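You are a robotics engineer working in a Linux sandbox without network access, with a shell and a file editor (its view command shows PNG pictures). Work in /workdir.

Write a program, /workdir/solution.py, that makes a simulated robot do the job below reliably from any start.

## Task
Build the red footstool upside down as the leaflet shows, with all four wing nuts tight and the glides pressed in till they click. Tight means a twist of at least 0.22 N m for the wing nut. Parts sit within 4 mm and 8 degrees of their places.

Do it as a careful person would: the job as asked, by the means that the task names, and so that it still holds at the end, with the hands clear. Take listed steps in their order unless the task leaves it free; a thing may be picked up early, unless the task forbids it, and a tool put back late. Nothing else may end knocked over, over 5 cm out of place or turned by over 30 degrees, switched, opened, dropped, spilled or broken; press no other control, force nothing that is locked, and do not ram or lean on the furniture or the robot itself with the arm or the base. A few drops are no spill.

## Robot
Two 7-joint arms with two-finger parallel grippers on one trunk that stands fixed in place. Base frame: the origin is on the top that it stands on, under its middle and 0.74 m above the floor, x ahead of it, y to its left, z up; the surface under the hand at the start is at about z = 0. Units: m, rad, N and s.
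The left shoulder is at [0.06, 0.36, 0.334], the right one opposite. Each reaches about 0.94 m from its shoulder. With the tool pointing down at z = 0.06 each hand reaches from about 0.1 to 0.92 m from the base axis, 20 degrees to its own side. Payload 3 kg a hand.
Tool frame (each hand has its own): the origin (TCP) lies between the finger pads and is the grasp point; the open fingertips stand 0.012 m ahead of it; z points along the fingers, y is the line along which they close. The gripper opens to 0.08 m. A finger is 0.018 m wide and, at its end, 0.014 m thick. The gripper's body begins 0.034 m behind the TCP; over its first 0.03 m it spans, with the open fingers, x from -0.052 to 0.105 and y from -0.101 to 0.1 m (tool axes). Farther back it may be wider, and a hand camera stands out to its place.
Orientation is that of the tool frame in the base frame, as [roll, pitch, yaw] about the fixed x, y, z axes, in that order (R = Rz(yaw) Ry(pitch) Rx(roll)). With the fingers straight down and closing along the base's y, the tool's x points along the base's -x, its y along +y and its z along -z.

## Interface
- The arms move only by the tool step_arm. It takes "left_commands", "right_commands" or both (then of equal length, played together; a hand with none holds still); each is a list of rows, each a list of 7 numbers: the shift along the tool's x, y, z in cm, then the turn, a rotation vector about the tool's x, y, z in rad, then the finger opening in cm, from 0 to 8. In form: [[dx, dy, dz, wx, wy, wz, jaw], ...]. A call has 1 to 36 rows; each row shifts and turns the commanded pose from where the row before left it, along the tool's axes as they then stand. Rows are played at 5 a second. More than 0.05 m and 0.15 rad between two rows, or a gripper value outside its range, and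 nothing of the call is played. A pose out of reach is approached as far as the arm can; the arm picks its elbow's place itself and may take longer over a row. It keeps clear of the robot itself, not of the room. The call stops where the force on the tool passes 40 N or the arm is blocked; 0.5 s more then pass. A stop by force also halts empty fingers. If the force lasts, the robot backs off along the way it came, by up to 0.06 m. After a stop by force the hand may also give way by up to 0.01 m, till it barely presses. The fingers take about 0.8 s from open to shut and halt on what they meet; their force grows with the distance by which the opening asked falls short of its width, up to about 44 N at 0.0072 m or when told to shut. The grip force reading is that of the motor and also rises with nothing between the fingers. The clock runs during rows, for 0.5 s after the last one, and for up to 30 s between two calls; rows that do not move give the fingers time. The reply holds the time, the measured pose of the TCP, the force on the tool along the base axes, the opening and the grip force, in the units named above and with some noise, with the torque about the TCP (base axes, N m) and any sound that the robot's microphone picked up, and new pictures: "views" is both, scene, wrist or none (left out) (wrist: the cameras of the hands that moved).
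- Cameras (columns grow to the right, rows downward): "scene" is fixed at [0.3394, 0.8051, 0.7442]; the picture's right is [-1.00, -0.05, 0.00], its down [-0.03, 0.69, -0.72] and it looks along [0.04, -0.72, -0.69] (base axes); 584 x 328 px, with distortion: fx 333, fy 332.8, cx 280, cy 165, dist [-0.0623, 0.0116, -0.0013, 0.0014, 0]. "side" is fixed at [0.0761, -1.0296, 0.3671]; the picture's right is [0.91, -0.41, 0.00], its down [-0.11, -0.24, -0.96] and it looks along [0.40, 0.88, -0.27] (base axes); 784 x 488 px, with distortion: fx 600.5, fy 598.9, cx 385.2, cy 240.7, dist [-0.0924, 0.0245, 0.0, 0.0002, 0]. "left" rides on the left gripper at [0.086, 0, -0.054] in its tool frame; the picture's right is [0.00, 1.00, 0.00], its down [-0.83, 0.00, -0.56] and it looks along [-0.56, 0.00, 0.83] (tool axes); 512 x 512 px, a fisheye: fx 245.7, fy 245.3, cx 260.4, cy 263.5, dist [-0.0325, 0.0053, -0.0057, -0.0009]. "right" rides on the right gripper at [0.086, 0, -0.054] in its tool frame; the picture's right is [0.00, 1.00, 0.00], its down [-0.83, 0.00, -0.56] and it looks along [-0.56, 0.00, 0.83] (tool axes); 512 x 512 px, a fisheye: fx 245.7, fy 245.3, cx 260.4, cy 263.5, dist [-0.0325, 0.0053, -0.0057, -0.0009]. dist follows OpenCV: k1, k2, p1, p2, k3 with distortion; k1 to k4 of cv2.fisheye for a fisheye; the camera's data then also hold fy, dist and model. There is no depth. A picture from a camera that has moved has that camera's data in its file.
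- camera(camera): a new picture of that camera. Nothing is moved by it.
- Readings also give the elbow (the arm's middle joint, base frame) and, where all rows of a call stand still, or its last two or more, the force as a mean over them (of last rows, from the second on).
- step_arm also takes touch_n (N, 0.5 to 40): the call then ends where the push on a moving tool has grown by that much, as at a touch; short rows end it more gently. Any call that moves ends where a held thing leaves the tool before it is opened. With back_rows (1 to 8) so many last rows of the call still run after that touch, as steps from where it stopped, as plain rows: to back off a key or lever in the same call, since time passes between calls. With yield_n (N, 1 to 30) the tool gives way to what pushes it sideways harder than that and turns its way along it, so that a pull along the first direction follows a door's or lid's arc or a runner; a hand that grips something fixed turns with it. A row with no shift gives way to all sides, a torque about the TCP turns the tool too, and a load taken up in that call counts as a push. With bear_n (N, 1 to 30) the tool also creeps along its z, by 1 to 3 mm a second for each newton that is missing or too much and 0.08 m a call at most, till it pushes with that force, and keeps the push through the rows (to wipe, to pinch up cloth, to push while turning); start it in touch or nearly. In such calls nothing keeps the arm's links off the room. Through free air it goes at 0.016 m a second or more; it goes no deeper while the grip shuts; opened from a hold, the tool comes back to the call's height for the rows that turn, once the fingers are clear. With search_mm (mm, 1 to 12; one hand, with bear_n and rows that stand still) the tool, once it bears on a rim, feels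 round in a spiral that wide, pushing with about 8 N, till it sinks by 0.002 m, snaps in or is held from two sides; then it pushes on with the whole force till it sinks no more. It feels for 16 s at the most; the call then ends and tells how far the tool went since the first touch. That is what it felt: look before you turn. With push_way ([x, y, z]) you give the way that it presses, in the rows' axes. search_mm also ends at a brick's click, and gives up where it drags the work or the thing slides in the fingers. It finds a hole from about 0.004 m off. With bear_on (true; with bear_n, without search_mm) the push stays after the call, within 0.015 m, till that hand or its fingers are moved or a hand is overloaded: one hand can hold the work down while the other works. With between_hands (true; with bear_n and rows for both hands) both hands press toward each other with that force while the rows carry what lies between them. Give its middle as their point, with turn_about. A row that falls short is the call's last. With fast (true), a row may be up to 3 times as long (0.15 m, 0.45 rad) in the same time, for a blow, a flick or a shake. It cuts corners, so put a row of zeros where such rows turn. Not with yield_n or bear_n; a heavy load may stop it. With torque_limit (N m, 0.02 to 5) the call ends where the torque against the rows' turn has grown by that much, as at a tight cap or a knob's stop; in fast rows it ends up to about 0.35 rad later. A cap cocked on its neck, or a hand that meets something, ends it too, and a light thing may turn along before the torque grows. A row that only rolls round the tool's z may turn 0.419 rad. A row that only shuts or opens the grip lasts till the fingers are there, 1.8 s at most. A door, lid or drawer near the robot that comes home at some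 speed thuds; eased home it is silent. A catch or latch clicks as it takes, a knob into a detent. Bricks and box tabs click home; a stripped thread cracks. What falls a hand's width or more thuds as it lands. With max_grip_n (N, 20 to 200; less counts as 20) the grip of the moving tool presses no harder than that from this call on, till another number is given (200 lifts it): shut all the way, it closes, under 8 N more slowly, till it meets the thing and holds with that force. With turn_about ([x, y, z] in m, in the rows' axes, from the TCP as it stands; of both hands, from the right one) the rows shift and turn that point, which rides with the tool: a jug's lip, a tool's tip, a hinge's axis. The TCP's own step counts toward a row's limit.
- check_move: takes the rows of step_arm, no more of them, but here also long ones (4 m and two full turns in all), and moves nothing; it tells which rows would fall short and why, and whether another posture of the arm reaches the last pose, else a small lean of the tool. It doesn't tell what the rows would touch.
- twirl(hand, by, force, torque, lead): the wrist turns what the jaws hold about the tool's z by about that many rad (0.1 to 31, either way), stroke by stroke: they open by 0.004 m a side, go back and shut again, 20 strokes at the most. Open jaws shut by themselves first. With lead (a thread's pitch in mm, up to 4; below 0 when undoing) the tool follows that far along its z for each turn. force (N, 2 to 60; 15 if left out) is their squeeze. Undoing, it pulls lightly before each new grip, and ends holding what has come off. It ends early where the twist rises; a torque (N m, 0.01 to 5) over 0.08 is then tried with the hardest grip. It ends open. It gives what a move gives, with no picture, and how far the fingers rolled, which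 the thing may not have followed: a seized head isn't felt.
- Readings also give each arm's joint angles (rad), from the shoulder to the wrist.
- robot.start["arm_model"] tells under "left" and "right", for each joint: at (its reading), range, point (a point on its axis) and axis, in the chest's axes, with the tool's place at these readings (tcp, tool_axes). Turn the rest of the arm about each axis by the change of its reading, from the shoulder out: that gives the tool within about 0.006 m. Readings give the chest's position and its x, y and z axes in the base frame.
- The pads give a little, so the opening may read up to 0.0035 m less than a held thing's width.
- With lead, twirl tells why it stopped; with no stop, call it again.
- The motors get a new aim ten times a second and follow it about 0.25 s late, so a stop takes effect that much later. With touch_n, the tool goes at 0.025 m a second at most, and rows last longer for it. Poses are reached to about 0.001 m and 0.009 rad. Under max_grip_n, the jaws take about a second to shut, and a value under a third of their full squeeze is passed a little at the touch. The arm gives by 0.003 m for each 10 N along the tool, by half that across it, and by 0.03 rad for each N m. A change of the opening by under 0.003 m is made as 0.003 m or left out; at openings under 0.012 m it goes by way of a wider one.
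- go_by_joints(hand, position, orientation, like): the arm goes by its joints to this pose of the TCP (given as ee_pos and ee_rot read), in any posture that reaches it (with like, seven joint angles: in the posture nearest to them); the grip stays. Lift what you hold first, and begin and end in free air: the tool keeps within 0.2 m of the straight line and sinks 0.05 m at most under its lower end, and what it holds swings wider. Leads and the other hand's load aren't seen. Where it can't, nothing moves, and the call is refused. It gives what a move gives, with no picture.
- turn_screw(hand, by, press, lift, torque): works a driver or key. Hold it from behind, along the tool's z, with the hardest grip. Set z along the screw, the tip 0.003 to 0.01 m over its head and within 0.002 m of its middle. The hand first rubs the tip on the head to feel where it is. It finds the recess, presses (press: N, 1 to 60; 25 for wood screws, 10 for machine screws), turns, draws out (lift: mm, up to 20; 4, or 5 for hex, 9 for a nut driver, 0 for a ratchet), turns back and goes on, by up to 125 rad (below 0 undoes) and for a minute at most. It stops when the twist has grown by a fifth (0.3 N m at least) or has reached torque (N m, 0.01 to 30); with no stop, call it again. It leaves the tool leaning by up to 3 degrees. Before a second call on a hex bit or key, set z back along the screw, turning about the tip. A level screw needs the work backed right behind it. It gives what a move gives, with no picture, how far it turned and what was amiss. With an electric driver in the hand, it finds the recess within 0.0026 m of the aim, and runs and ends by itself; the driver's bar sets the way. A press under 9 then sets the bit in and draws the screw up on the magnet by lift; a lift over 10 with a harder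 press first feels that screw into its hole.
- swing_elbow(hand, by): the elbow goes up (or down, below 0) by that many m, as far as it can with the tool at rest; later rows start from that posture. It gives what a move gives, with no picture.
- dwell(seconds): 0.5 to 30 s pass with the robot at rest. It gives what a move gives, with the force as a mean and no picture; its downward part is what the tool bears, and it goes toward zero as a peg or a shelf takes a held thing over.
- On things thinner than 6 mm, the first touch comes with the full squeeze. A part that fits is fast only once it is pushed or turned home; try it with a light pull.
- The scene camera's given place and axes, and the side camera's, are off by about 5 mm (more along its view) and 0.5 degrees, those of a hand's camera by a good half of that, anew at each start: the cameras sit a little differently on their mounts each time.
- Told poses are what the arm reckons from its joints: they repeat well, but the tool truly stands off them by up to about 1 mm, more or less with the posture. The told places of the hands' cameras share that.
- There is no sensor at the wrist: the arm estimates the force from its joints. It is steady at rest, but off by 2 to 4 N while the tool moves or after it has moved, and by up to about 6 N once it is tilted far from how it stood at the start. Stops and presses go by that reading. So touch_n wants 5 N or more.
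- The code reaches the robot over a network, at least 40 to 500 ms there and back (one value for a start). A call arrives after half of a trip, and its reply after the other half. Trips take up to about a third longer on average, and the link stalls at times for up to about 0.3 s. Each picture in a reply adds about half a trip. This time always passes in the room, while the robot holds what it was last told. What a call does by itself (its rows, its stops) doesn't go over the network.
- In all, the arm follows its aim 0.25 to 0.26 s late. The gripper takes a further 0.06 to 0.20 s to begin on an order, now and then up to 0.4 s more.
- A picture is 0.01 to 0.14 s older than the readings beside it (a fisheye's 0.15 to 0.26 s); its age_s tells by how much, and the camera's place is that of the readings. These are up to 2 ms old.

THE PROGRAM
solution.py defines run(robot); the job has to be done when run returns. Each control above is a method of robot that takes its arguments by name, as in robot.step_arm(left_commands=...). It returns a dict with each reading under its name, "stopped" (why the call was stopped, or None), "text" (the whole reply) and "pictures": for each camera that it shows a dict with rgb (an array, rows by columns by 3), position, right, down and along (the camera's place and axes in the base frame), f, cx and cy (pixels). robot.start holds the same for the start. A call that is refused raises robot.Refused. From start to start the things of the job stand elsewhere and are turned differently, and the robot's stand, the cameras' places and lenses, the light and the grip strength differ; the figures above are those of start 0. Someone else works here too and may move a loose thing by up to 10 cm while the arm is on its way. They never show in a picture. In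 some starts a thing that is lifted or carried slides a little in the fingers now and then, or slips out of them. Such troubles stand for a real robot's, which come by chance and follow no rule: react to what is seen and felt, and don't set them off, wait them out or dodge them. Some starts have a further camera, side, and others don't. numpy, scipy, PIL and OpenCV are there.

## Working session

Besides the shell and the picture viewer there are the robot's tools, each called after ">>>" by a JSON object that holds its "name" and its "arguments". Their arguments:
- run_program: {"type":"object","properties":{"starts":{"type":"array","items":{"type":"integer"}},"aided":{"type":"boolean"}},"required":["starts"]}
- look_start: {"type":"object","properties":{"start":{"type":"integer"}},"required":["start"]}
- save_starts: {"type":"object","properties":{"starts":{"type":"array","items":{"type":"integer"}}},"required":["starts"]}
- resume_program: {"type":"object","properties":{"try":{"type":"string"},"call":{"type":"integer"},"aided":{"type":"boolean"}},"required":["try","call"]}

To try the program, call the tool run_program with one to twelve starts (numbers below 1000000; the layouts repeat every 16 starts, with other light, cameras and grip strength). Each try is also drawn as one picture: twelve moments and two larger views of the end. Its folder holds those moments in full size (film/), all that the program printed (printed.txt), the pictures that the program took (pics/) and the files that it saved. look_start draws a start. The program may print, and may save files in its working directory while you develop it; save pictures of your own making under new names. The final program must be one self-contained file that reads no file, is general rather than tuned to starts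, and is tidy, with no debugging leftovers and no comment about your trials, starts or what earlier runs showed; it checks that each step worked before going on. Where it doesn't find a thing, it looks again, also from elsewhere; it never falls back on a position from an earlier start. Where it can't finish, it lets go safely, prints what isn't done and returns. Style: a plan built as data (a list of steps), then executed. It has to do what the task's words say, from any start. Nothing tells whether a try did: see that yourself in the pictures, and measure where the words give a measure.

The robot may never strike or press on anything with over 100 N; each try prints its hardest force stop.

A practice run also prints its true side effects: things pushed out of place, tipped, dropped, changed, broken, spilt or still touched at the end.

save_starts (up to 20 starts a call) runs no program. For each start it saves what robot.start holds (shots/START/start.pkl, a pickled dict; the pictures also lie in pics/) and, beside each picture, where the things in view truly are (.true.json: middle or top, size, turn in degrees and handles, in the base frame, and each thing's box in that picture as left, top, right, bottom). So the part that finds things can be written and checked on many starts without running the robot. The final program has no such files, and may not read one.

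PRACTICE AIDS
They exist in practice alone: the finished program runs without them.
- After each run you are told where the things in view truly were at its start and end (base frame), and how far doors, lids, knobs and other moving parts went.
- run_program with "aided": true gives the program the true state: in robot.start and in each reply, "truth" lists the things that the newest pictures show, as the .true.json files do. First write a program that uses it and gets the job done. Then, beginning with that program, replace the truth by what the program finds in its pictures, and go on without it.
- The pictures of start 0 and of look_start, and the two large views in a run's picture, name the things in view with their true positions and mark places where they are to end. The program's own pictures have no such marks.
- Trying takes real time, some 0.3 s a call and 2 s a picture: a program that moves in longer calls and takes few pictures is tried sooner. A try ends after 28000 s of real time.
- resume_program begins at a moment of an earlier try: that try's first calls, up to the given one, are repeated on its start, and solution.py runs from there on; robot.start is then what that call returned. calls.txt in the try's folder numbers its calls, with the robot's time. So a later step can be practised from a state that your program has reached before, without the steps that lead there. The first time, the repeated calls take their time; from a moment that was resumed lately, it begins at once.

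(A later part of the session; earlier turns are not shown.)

```bash
cd /workdir && ls && wc -l src/*.py dev/*.py && cat build.sh
```

```text
__pycache__
build.sh
data
dev
pics
runs
shots
solution.py
src
start0
    84 src/00_head.py
    93 src/10_kin.py
   209 src/20_shapes.py
   113 src/25_parts.py
   141 src/30_room.py
   277 src/40_view.py
   209 src/45_find.py
    86 src/50_arm.py
   103 src/60_plan.py
   106 src/70_shop.py
    31 src/75_seats.py
    74 src/80_job.py
    63 src/85_nuts.py
    11 dev/ck.py
    51 dev/dims.py
    25 dev/dv.py
    11 dev/fake.py
    41 dev/geo.py
    56 dev/harness.py
  1589 dev/lib.py
    54 dev/lib0.py
    14 dev/mont.py
    17 dev/t1.py
    17 dev/t2.py
    23 dev/t3.py
    50 dev/t4.py
    24 dev/t5.py
    33 dev/t6.py
    21 dev/t_crank.py
    33 dev/t_detect.py
    26 dev/t_own.py
    32 dev/t_plan.py
    42 dev/t_survey.py
    20 dev/vv.py
  3779 total
#!/bin/bash
# build.sh [tail.py] : concatenates src/*.py (+ harness + tail) into solution.py ; lib.py is the same without tail
cd /workdir; cat src/*.py > dev/lib.py
if [ -n "$1" ]; then cat dev/lib.py dev/harness.py "$@" > solution.py; else cp dev/lib.py solution.py; fi
python3 -m py_compile solution.py
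```

```bash
cd /workdir && cat src/00_head.py src/10_kin.py src/20_shapes.py src/25_parts.py
```

```text
"""Builds the red footstool upside down, as its leaflet shows."""
import copy
import itertools
from dataclasses import dataclass, field
from typing import NamedTuple

import cv2
import numpy as np
from scipy import ndimage
from scipy.sparse.csgraph import dijkstra
from scipy.spatial import cKDTree
from scipy.spatial.transform import Rotation

cv2.setNumThreads(1)
X, Y, Z = np.eye(3)
MM, DEG = 0.001, np.pi / 180
HANDS = ('left', 'right')


# ---------------------------------------------------------------- poses (4 x 4 matrices)

def pose(place=(0, 0, 0), turn=(0, 0, 0)):
    """The pose with this place and this rotation vector."""
    T = np.eye(4)
    T[:3, :3] = cv2.Rodrigues(np.array(turn, float))[0]
    T[:3, 3] = place
    return T


def turned(axis, angle):
    return pose(turn=axis * angle)


def raised(T, height):
    return pose(Z * height) @ T


def inv(T):
    out = np.zeros_like(T)
    out[..., :3, :3] = np.swapaxes(T[..., :3, :3], -1, -2)
    out[..., :3, 3] = -np.einsum('...ji,...j->...i', T[..., :3, :3], T[..., :3, 3])
    out[..., 3, 3] = 1
    return out


def apply(T, points):
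    return np.asarray(points) @ np.swapaxes(T[..., :3, :3], -1, -2) + (T[:3, 3] if T.ndim == 2 else T[..., None, :3, 3])


def rotvec(R):
    return Rotation.from_matrix(R[..., :3, :3]).as_rotvec()


def norm(v):
    return np.sqrt(np.einsum('...i,...i', v, v))


def unit(v):
    return v / np.maximum(norm(v), 1e-12)[..., None]


def gap(A, B):
    """Distance and angle between two poses."""
    return norm(A[:3, 3] - B[:3, 3]), norm(rotvec(inv(A) @ B))


def between(A, B, share):
    """The pose at this share of the straight way from A to B."""
    T = A @ pose(turn=rotvec(inv(A) @ B) * share)
    T[:3, 3] = A[:3, 3] + share * (B[:3, 3] - A[:3, 3])
    return T


def yaw_of(T):
    return np.arctan2(T[1, 0], T[0, 0])


def wrap(angle, period=2 * np.pi):
    return (angle + period / 2) % period - period / 2


def hand_down(place, yaw=0.0, pitch=0.0):
    """A tool pose with the fingers down; pitch lifts the camera, and at yaw 0 the camera is on the robot's side."""
    return pose(place, Z * yaw) @ turned(Y, np.pi) @ turned(Y, pitch)


# ---------------------------------------------------------------- the arms' kinematics

UPPER, FORE, KINK, WRIST, FLANGE = 0.316, 0.384, 0.0825, 0.088, 0.207
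LINKS = [pose((a, 0, 0), X * alpha * np.pi / 2) @ pose((0, 0, d)) for a, d, alpha in
         [(0, 0, 0), (0, 0, -1), (0, UPPER, 1), (KINK, 0, 1), (-KINK, FORE, -1), (0, 0, 1), (WRIST, 0, 1)]]
ARM_BALLS = [  # link, centre in its frame, radius
    (0, (0, -0.07, 0), 0.06), (0, (0, 0, -0.07), 0.06), (1, (0, 0, 0.07), 0.06), (1, (0, 0, 0), 0.06),
    (1, (0, -0.07, 0.02), 0.06), (1, (0, -0.13, 0), 0.06), (1, (0, -0.19, 0), 0.06), (2, (0, 0, -0.07), 0.06),
    (2, (0.04, 0.03, -0.03), 0.06), (2, (0.0825, 0.055, 0), 0.057), (3, (0, 0, 0), 0.057), (3, (0, 0, 0.055), 0.057),
    (3, (-0.05, 0.04, 0.03), 0.06), (3, (-0.0825, 0.09, 0), 0.06), (4, (0, 0, -0.23), 0.058),
    (4, (0, 0.04, -0.18), 0.05), (4, (0, 0.075, -0.13), 0.04), (4, (0, 0.085, -0.07), 0.04),
    (4, (0, 0.08, 0), 0.052), (4, (0, 0.03, 0), 0.052), (5, (0, 0, 0.005), 0.05), (5, (0.045, 0, 0), 0.05),
    (5, (0.088, 0.035, 0), 0.048), (5, (0.088, -0.015, 0), 0.048), (6, (0, 0, 0.07), 0.047),
    (6, (0.045, 0.045, 0.082), 0.028)]
BALL_LINK, BALL_CENTRE, BALL_RADIUS = (np.array(column) for column in zip(*ARM_BALLS))


def spin(angles):
    """Poses turned about z by these angles."""
    T = np.zeros(np.shape(angles) + (4, 4))
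    T[..., 0, 0] = T[..., 1, 1] = np.cos(angles)
    T[..., 1, 0] = np.sin(angles)
    T[..., 0, 1] = -T[..., 1, 0]
    T[..., 2, 2] = T[..., 3, 3] = 1
    return T


class Chain:
    """One arm's joints, in the angles that the robot reads."""

    def __init__(self, start, hand):
        model, side = start['arm_model'][hand], 1 if hand == 'right' else -1
        self.low, self.high = np.array(model['range']).T
        self.shoulder = np.array(start['chest position']) + model['point'][0]
        self.sign = np.array([side, 1, side, -1, side, -1, side])
        self.zero = np.array([0, 0, 0, 0, 0, np.pi, side * np.pi / 4])
        self.tool = pose((0, 0, FLANGE), -Z * (np.pi + side * np.pi / 4))

    def frames(self, q):
        """The frames of the seven links and of the tool, for any array of postures."""
        turns, T, out = spin(q * self.sign + self.zero), pose(self.shoulder), []
        for k in range(7):
            T = T @ LINKS[k] @ turns[..., k, :, :]
            out.append(T)
        return np.stack(out + [T @ self.tool], -3)

    def balls(self, frames):
        links = frames[..., BALL_LINK, :, :]
        return np.einsum('...ij,...j->...i', links[..., :3, :3], BALL_CENTRE) + links[..., :3, 3]

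    def slack(self, q):
        """How far postures stay inside the joints' ranges."""
        return np.minimum(q - self.low, self.high - q).min(-1)

    def postures(self, T, count=72):
        """The postures that reach a tool pose, sampled along the last joint."""
        q7 = np.linspace(self.low[6], self.high[6], count) * self.sign[6] + self.zero[6]
        sixth = T @ inv(self.tool) @ spin(-q7) @ inv(LINKS[6])
        v = np.einsum('nji,nj->ni', sixth[:, :3, :3], self.shoulder - sixth[:, :3, 3])
        a, b = np.hypot(UPPER, KINK), np.hypot(FORE, KINK)
        with np.errstate(invalid='ignore'):
            q4 = np.arccos((a * a + b * b - norm(v) ** 2) / (2 * a * b)) - np.arctan(KINK / UPPER) \
                - np.arctan(KINK / FORE) - np.pi
            u = inv(LINKS[2] @ LINKS[3] @ spin(q4) @ LINKS[4])[:, :3, 3]
            spread = np.arcsin(u[:, 2] / np.hypot(v[:, 0], v[:, 1]))
        out = []
        for q6 in (spread, np.pi - spread) - np.arctan2(v[:, 1], v[:, 0]):
            w = np.einsum('nij,nj->ni', (LINKS[5] @ spin(q6))[:, :3, :3], v)
            q5 = np.arctan2(u[:, 1], u[:, 0]) - np.arctan2(w[:, 1], w[:, 0])
            R = sixth @ inv(LINKS[3] @ spin(q4) @ LINKS[4] @ spin(q5) @ LINKS[5] @ spin(q6))
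            for s in (1, -1):
                out.append(np.stack([np.arctan2(s * R[:, 1, 2], s * R[:, 0, 2]), s * np.arccos(R[:, 2, 2].clip(-1, 1)),
                                     np.arctan2(s * R[:, 2, 1], -s * R[:, 2, 0]), q4, q5, q6, q7], 1))
        middle = (self.low + self.high) / 2
        q = middle + wrap((np.concatenate(out) - self.zero) * self.sign - middle)
        return q[self.slack(q) > 0]

    def follow(self, q, poses):
        """The postures through which the arm follows these tool poses, and by how much it misses them."""
        q, out, miss = np.array(q, float), [], 0
        for T in poses:
            for _ in range(3):
                F = self.frames(q)
                axes, tool = F[..., :7, :3, 2] * self.sign[:, None], F[..., 7, :, :]
                J = np.concatenate([np.cross(axes, tool[..., None, :3, 3] - F[..., :7, :3, 3]), axes * 0.3], -1)
                error = np.concatenate([T[:3, 3] - tool[..., :3, 3], rotvec(T @ inv(tool)) * 0.3], -1)
                step = J @ np.linalg.solve(np.swapaxes(J, -1, -2) @ J + 1e-5 * np.eye(6), error[..., None])
                q = q + step[..., 0].clip(-0.3, 0.3)
            out.append(q)
            miss = np.maximum(miss, norm(error))
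        return np.stack(out, -2), miss


# ---------------------------------------------------------------- shapes

class Solids:
    """A union of boxes and cylinders, each given as (pose, half sizes, is a cylinder along its z)."""

    def __init__(self, pieces):
        self.pieces = list(pieces)
        self.frames = np.array([p[0] for p in self.pieces]).reshape(-1, 4, 4)
        self.half = np.array([p[1] for p in self.pieces]).reshape(-1, 3)
        self.round = np.array([p[2] for p in self.pieces], bool)
        self.into = inv(self.frames)
        signs = np.array(list(itertools.product((-1, 1), repeat=3)))
        self.corners = apply(self.frames, signs * self.half[:, None]).reshape(-1, 3)

    def __add__(self, other):
        return Solids(self.pieces + other.pieces)

    def moved(self, T):
        return Solids((T @ frame, half, is_round) for frame, half, is_round in self.pieces)

    def distance(self, points):
        """The signed distance of points from the union."""
        local = np.abs(apply(self.into, points))
        over = local - self.half[:, None]
        over[self.round, :, 0] = np.hypot(local[self.round, :, 0], local[self.round, :, 1]) - self.half[self.round, :1]
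        over[self.round, :, 1] = -1
        return (norm(np.maximum(over, 0)) + np.minimum(over.max(-1), 0)).min(0)

    def nearest(self, points):
        """The distance of the nearest of these points, if it is within 4 cm."""
        points = points[((points > self.corners.min(0) - 0.04) & (points < self.corners.max(0) + 0.04)).all(1)]
        if len(points) > 400:
            rough = self.distance(points[::7])
            centres = points[::7][np.argsort(rough)[:12]]
            points = points[cKDTree(centres).query(points, distance_upper_bound=0.02)[0] < 1]
        return self.distance(points).min() if len(points) else 0.04

    def hides(self, points, eye, grow=-0.0003):
        """Which points lie behind the union, seen from the eye."""
        start = apply(self.into, points)
        way, half = apply(self.into, eye[None]) - start + 1e-12, self.half[:, None] + grow
        a, b = (-half - start) / way, (half - start) / way
        enter, leave = np.minimum(a, b).max(-1), np.maximum(a, b).min(-1)
        s, w = start[self.round, :, :2], way[self.round, :, :2]
        ww = (w * w).sum(-1)
        middle = -(s * w).sum(-1) / ww
        reach = middle ** 2 - ((s * s).sum(-1) - half[self.round, :, 0] ** 2) / ww
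        reach = np.sign(reach) * np.sqrt(np.abs(reach))
        enter[self.round] = np.maximum(enter[self.round], middle - reach)
        leave[self.round] = np.minimum(leave[self.round], middle + reach)
        return ((enter < leave) & (leave > 0) & (enter < 1)).any(0)

    def surface(self, step):
        """Points on the union's surface, at most this far apart, and their normals."""
        points, normals = [], []
        for frame, half, is_round in self.pieces:
            line = [np.linspace(-h, h, int(np.ceil(2 * h / step)) + 1) for h in half]
            faces = [(k, s) for k in ((2,) if is_round else (0, 1, 2)) for s in (-1, 1)]
            for k, s in faces:
                p = np.stack(np.meshgrid(*line[:k], [s * half[k]], *line[k + 1:]), -1).reshape(-1, 3)
                p = p[norm(p[:, :2]) < half[0]] if is_round else p
                points.append(apply(frame, p))
                normals.append(np.tile(s * frame[:3, k], (len(p), 1)))
            if is_round:
                out = np.repeat(ring(max(8, int(2 * np.pi * half[0] / step) + 1)), len(line[2]), 0)
                points.append(apply(frame, out * half[0] + np.resize(line[2], len(out))[:, None] * Z))
                normals.append(out @ frame[:3, :3].T)
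        points, normals = np.concatenate(points), np.concatenate(normals)
        outside = self.distance(points + normals * 1e-4) > 0
        return points[outside], normals[outside]


def ring(count):
    angles = np.arange(count) * 2 * np.pi / count
    return np.stack([np.cos(angles), np.sin(angles), 0 * angles], 1)


def box(x, y, z, frame=np.eye(4)):
    """A box from its spans in mm; a single number stands for a width about the middle."""
    spans = np.array([s if np.ndim(s) else (-s / 2, s / 2) for s in (x, y, z)]) * MM
    return frame @ pose(spans.mean(1)), np.abs(spans[:, 1] - spans[:, 0]) / 2, False


def rod(diameter, z, frame=np.eye(4)):
    return box(diameter, diameter, z, frame)[:2] + (True,)


def at(x=0.0, y=0.0, z=0.0):
    return pose(np.array([x, y, z]) * MM)


class Edge(NamedTuple):
    """A sample of an edge: the normals of the faces that meet there, the way out, and the colour on its inner side."""
    point: np.ndarray
    way: np.ndarray
    face: np.ndarray
    flank: np.ndarray
    out: np.ndarray
    colour: str = 'own'


class Girth(NamedTuple):
    """A sample of a round stretch, whose outline depends on where it is seen from."""
    point: np.ndarray
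    axis: np.ndarray
    radius: float
    slope: float
    colour: str


def line(a, b, face, flank, step=4.0, least=2):
    """Samples along an edge given in mm."""
    a, b = np.array(a, float), np.array(b, float)
    count = max(least, round(norm(b - a) / step))
    return [Edge((a + (b - a) * (k + 1) / (count + 1)) * MM, unit(b - a), face, flank, face + flank) for k in range(count)]


def outline(corners, z, face=Z, step=4.0, least=2, closed=True):
    """The edges round a level face, its corners given anticlockwise."""
    corners = [np.array([*c, z], float) for c in corners]
    return [e for a, b in zip(corners, corners[1:] + corners[:closed])
            for e in line(a, b, face, unit(np.cross(b - a, Z)), step, least)]


def uprights(corners, low, high, which=range(4)):
    """The upright edges of a prism at these of its corners."""
    corners = np.array([(*c, 0) for c in corners], float)
    flanks = unit(np.cross(np.roll(corners, -1, 0) - corners, Z))
    return [e for k in which for e in line(corners[k] + low * Z, corners[k] + high * Z, flanks[k - 1], flanks[k])]


def rectangle(width, depth, x=0.0, y=0.0):
    return [(x + i * width / 2, y + j * depth / 2) for i, j in ((1, 1), (-1, 1), (-1, -1), (1, -1))]


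def circle(diameter, z, face=Z, x=0.0, y=0.0, count=16):
    return [Edge((out * diameter / 2 + (x, y, z)) * MM, np.cross(Z, out), face, out, face + out) for out in ring(count)]


def marking(edges, colour, side=1):
    """These edges as the rim of a hole or a patch of this colour in their first face."""
    return [e._replace(flank=e.face, out=side * e.flank, colour=colour) for e in edges]


def carried(edges, T):
    return [Edge(apply(T, e.point), *(T[:3, :3] @ v for v in e[1:5]), e.colour) for e in edges]


def turning(start, end, frame=np.eye(4), step=4.0, colour='own'):
    """Samples of a cone along the frame's z, from one (height, diameter) in mm to another."""
    (z0, d0), (z1, d1), count = start, end, max(1, round((end[0] - start[0]) / step))
    return [Girth(apply(frame, Z * (z0 + s * (z1 - z0)) * MM), frame[:3, 2], (d0 + s * (d1 - d0)) * MM / 2,
                  (d1 - d0) / (z1 - z0) / 2, colour) for s in (np.arange(count) + 0.5) / count]


class Shape:
    """A kind of thing: its solids for collisions, and its edges and round stretches for the cameras."""

    def __init__(self, name, colour, pieces, edges=(), girths=(), step=0.004):
        self.name, self.colour, self.solids = name, colour, Solids(pieces)
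        self.edges, self.girths = Edge(*map(np.array, zip(*edges))) if edges else None, None
        if girths:
            self.girths = Girth(*map(np.array, zip(*girths)))
        self.cloud, self.normals = self.solids.surface(step)
        self.middle = (self.cloud.min(0) + self.cloud.max(0)) / 2
        self.radius = norm(self.cloud - self.middle).max()

    def lines(self, eye):
        """The edges that face the eye: points, directions, ways out, whether on the outline, and inner colours."""
        e, g = self.edges, self.girths
        facing = np.stack([(unit(eye - e.point) * n).sum(1) for n in (e.face, e.flank)])
        rim = facing.min(0) < 0
        colour = np.where(rim | (e.colour != 'own'), e.colour, 'any')
        parts = [[a[facing.max(0) > 0.08] for a in (e.point, e.way, e.out, rim, colour)]]
        if g is not None:
            above = ((eye - g.point) * g.axis).sum(1)
            aside = eye - g.point - above[:, None] * g.axis
            cos = ((g.radius + g.slope * above) / np.maximum(norm(aside), 1e-9)).clip(-1, 1)[:, None]
            for side in (-1, 1):
                out = unit(aside) * cos + side * np.cross(g.axis, unit(aside)) * np.sqrt(1 - cos ** 2)
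                columns = g.point + out * g.radius[:, None], unit(g.axis + out * g.slope[:, None]), out, above < 9, g.colour
                parts.append([a[np.abs(cos[:, 0]) < 0.9] for a in columns])
        return [np.concatenate(column) for column in zip(*parts)]


@dataclass(eq=False)
class Body:
    shape: Shape
    T: np.ndarray
    score: float = 0.0

    @property
    def middle(self):
        return apply(self.T, self.shape.middle)


def hand_solids(opening):
    """The gripper with its camera, in the tool frame."""
    inner = opening / MM / 2
    camera = at(91, 0, -63) @ turned(Y, -34 * DEG)
    pieces = [box(47, 206, (-108, -34)), box(64, 120, (-108, -62)), box((-53, -20), 30, (-78, -41)),
              box(28, 28, 25, camera), box(60, 12, 10, at(55, 0, -82) @ turned(Y, -22 * DEG)), rod(90, (-160, -104))]
    for s in (-1, 1):
        pieces += [box(18, (s * inner, s * (inner + 14.5)), (-2, 12)),
                   box(20, (s * inner, s * (inner + 20)), (-15, -2)),
                   box(22, (s * inner, s * (inner + 27)), (-36, -15))]
    return Solids(pieces)


# ---------------------------------------------------------------- the parts (mm, z up from the foot, as they are built in)

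FELT, FELT_X, FELT_Y, FELT_RIM = 67.2, 275.0, 205.0, 67.4
CORD, CORD_X, CORD_Y, CORD_Z = 8.0, 140.65, 105.7, 65.0
SOCKET_X, SOCKET_Y, SOCKET = 110.0, 75.0, 21.7
STUD, STUD_X, STUD_Y, LOW_STUD, HIGH_STUD = 5.2, 58.0, 40.0, 126.0, 138.0
TENON, TENON_TOP, BLOCK, BLOCK_TOP, LEG_TOP = 20.0, 13.5, 44.0, 62.5, 178.0
SLOT, SLOT_FOOT, SLOT_DEPTH = 9.5, 21.0, 8.0
SHAFT_LOW, SHAFT_HIGH, BEAD, BORE = 28.5, 21.5, 24.3, 5.5
RAIL, RAIL_TOP, TONGUE, TONGUE_FOOT, TONGUE_LENGTH = 16.0, 47.6, 7.4, 10.0, 6.7
NOTCH, NOTCH_FOOT = 26.6, 35.3
CLEAT, CLEAT_TOP, CLEAT_HOLE = 24.0, 11.8, 7.4
HUB_LOW, HUB_HIGH, HUB_TOP, NUT_HOLE, WING = 14.0, 12.0, 11.0, 6.0, 3.5
STEM, STEM_TOP, CAP, CAP_FACE, FACE_TOP, GLIDE_TOP = 5.4, 13.0, 24.0, 23.6, 19.6, 22.0
PLATE_SIDE, PLATE_TOP, PLATE_PITCH, PLATE_HOLE = 149.5, 20.5, 39.0, 22.8
BAR_LENGTH, BAR_WIDTH, BAR_TOP, BAR_PITCH = 200.0, 36.0, 18.0, 53.5
CORNERS = list(itertools.product((1, -1), repeat=2))
STUDS = [(STUD_X, 0, LOW_STUD), (-STUD_X, 0, LOW_STUD), (0, STUD_Y, HIGH_STUD), (0, -STUD_Y, HIGH_STUD)]


def make_top():
    edges = [e for e in marking(outline(rectangle(FELT_X, FELT_Y), FELT_RIM, step=8), 'red', -1)
             if abs(e.point[0]) < 0.125 or abs(e.point[1]) < 0.09]
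    for i, j in CORNERS:
        edges += marking(outline(rectangle(SOCKET, SOCKET, i * SOCKET_X, j * SOCKET_Y), FELT, step=3), 'wood')
    pieces, girths = [box(286, 216, (0, FELT))], []
    for x, y, z in STUDS:
        pieces.append(rod(STUD, (FELT, z), at(x, y)))
        girths += turning((FELT + 4, STUD), (z - 2, STUD), at(x, y), colour='any')
    for s in (-1, 1):
        for frame, end in ((at(s * CORD_X, 0, CORD_Z) @ turned(X, np.pi / 2), CORD_Y),
                           (at(0, s * CORD_Y, CORD_Z) @ turned(Y, np.pi / 2), CORD_X)):
            girths += turning((15 - end, CORD), (end - 15, CORD), frame, step=8)
    return Shape('top', 'red', pieces, edges, girths)


def make_leg():
    b, s, d = BLOCK / 2, SLOT / 2, BLOCK / 2 - SLOT_DEPTH
    slotted = [(b, b), (s, b), (s, d), (-s, d), (-s, b), (-b, b), (-b, -b), (b, -b), (b, -s), (d, -s), (d, s), (b, s)]
    edges = outline(rectangle(TENON, TENON), 0, -Z) + outline(slotted, BLOCK_TOP) + outline(rectangle(BLOCK, BLOCK), TENON_TOP, -Z)
    edges += uprights(rectangle(TENON, TENON), 0, TENON_TOP) + uprights(rectangle(BLOCK, BLOCK), TENON_TOP, BLOCK_TOP)
    for side, (face, across) in itertools.product((-1, 1), ((X, Y), (Y, X))):
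        foot = face * b + across * side * s
        edges += marking(line(foot + Z * SLOT_FOOT, foot + Z * BLOCK_TOP, face, across * side), 'dark')
    edges += circle(BEAD, LEG_TOP) + marking(circle(BORE, LEG_TOP, count=10), 'dark')
    tall = (TENON_TOP, BLOCK_TOP)
    pieces = [box(TENON, TENON, (0, TENON_TOP)), box((-b, d), (-b, d), tall), box(BLOCK, BLOCK, (TENON_TOP, SLOT_FOOT)),
              box((s, b), (s, b), tall), box((-b, -s), (d, b), tall), box((d, b), (-b, -s), tall),
              rod(SHAFT_LOW, (BLOCK_TOP, 100)), rod(SHAFT_LOW * 0.6 + SHAFT_HIGH * 0.4, (100, 135)), rod(BEAD, (135, LEG_TOP))]
    return Shape('leg', 'wood', pieces, edges, turning((85, SHAFT_LOW), (165, SHAFT_HIGH)))


def make_rail(name, length, notch):
    end, n = length / 2 - TONGUE_LENGTH, notch / 2
    edges = outline(rectangle(2 * end, RAIL), 0, -Z) + uprights(rectangle(2 * end, RAIL), 0, RAIL_TOP)
    pieces = [box(2 * end, RAIL, (0, NOTCH_FOOT))]
    for half in (np.eye(4), turned(Z, np.pi)):
        rim = [(n, -RAIL / 2), (end, -RAIL / 2), (end, -TONGUE / 2), (length / 2, -TONGUE / 2)]
        rim += [(x, -y) for x, y in rim[::-1]]
        part = [e for e in outline(rim, RAIL_TOP) if notch or e.point[0] > 1e-6] + uprights(rim, TONGUE_FOOT, RAIL_TOP, (3, 4))
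        part += [e for e in outline(rectangle(length, TONGUE), TONGUE_FOOT, -Z) if e.point[0] > end * MM]
        if notch:
            part += uprights(rim, NOTCH_FOOT, RAIL_TOP, (0, 7)) + line((-n, RAIL / 2, NOTCH_FOOT), (n, RAIL / 2, NOTCH_FOOT), Z, Y)
        edges += carried(part, half)
        pieces += [box((n, end), RAIL, (0, RAIL_TOP), half), box((end, length / 2), TONGUE, (TONGUE_FOOT, RAIL_TOP), half)]
    return Shape(name, 'wood', pieces, edges)


def make_board(name, length, width, height, holes):
    corners = rectangle(length, width)
    edges = outline(corners, height, step=6) + outline(corners, 0, -Z, step=6) + uprights(corners, 0, height)
    return Shape(name, 'wood', [box(length, width, (0, height))], edges + marking(holes, 'dark'))


def make_cleat(name, length, pitch):
    holes = [e for x in (-pitch, pitch) for z, face in ((CLEAT_TOP, Z), (0, -Z)) for e in circle(CLEAT_HOLE, z, face, x, count=12)]
    return make_board(name, length, CLEAT, CLEAT_TOP, holes)


def make_nut():
    upright = at(0, 0, 0) @ turned(X, np.pi / 2)
    edges = circle(HUB_LOW, 0, -Z, count=12) + circle(HUB_HIGH, HUB_TOP, count=12) + marking(circle(NUT_HOLE, HUB_TOP, count=10), 'dark')
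    pieces = [rod((HUB_LOW + HUB_HIGH) / 2, (0, HUB_TOP))]
    wing = [(6.5, 3), (14, 8), (17.5, 14.5), (16.5, 19.5), (13, 21), (9.5, 19), (5.5, 11)]
    for half in (np.eye(4), turned(Z, np.pi)):
        for s in (-1, 1):
            edges += carried(outline(wing, s * WING / 2, s * Z, step=3, least=1, closed=False), half @ upright)
        pieces += [box(16, WING, 9.5, half @ at(10.5, 0, 12.5) @ turned(Y, -55 * DEG))]
    return Shape('wing nut', 'brass', pieces, edges, turning((0, HUB_LOW), (HUB_TOP, HUB_HIGH), step=3), step=0.002)


def make_glide():
    edges = marking(circle(CAP_FACE, FACE_TOP, count=32) + circle(CAP, STEM_TOP, -Z, count=32), 'white')
    pieces = [rod(STEM, (0, STEM_TOP)), rod(CAP, (STEM_TOP, FACE_TOP - 0.5)), rod(CAP - 10, (STEM_TOP, GLIDE_TOP))]
    return Shape('glide', 'white', pieces, edges, step=0.002)


def make_leaflet():
    slope = turned(Y, -60 * DEG)
    pieces = [box((0, 305), 420, (-3, 0), slope), box((0, 268), 420, (0, 3), at(195) @ turned(Y, -99 * DEG))]
    return Shape('leaflet', 'white', pieces, carried(outline(rectangle(305, 420, 152.5), 0, step=12), slope), step=0.008)


LEAFLET = make_leaflet()
TOP, LEG, NUT, GLIDE = make_top(), make_leg(), make_nut(), make_glide()
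LONG_RAIL, NOTCHED_RAIL = make_rail('long rail', 187, 0), make_rail('notched rail', 117, NOTCH)
LONG_CLEAT, SHORT_CLEAT = make_cleat('long cleat', 236, STUD_X), make_cleat('short cleat', 166, STUD_Y)
PLATE = make_board('holder plate', PLATE_SIDE, PLATE_SIDE, PLATE_TOP, [
    e for i, j in CORNERS for e in outline(rectangle(PLATE_HOLE, PLATE_HOLE, i * PLATE_PITCH, j * PLATE_PITCH), PLATE_TOP)])
BAR = make_board('holder bar', BAR_LENGTH, BAR_WIDTH, BAR_TOP, [
    e for k in range(4) for e in circle(8, BAR_TOP, Z, (k - 1.5) * BAR_PITCH, count=8)])
```

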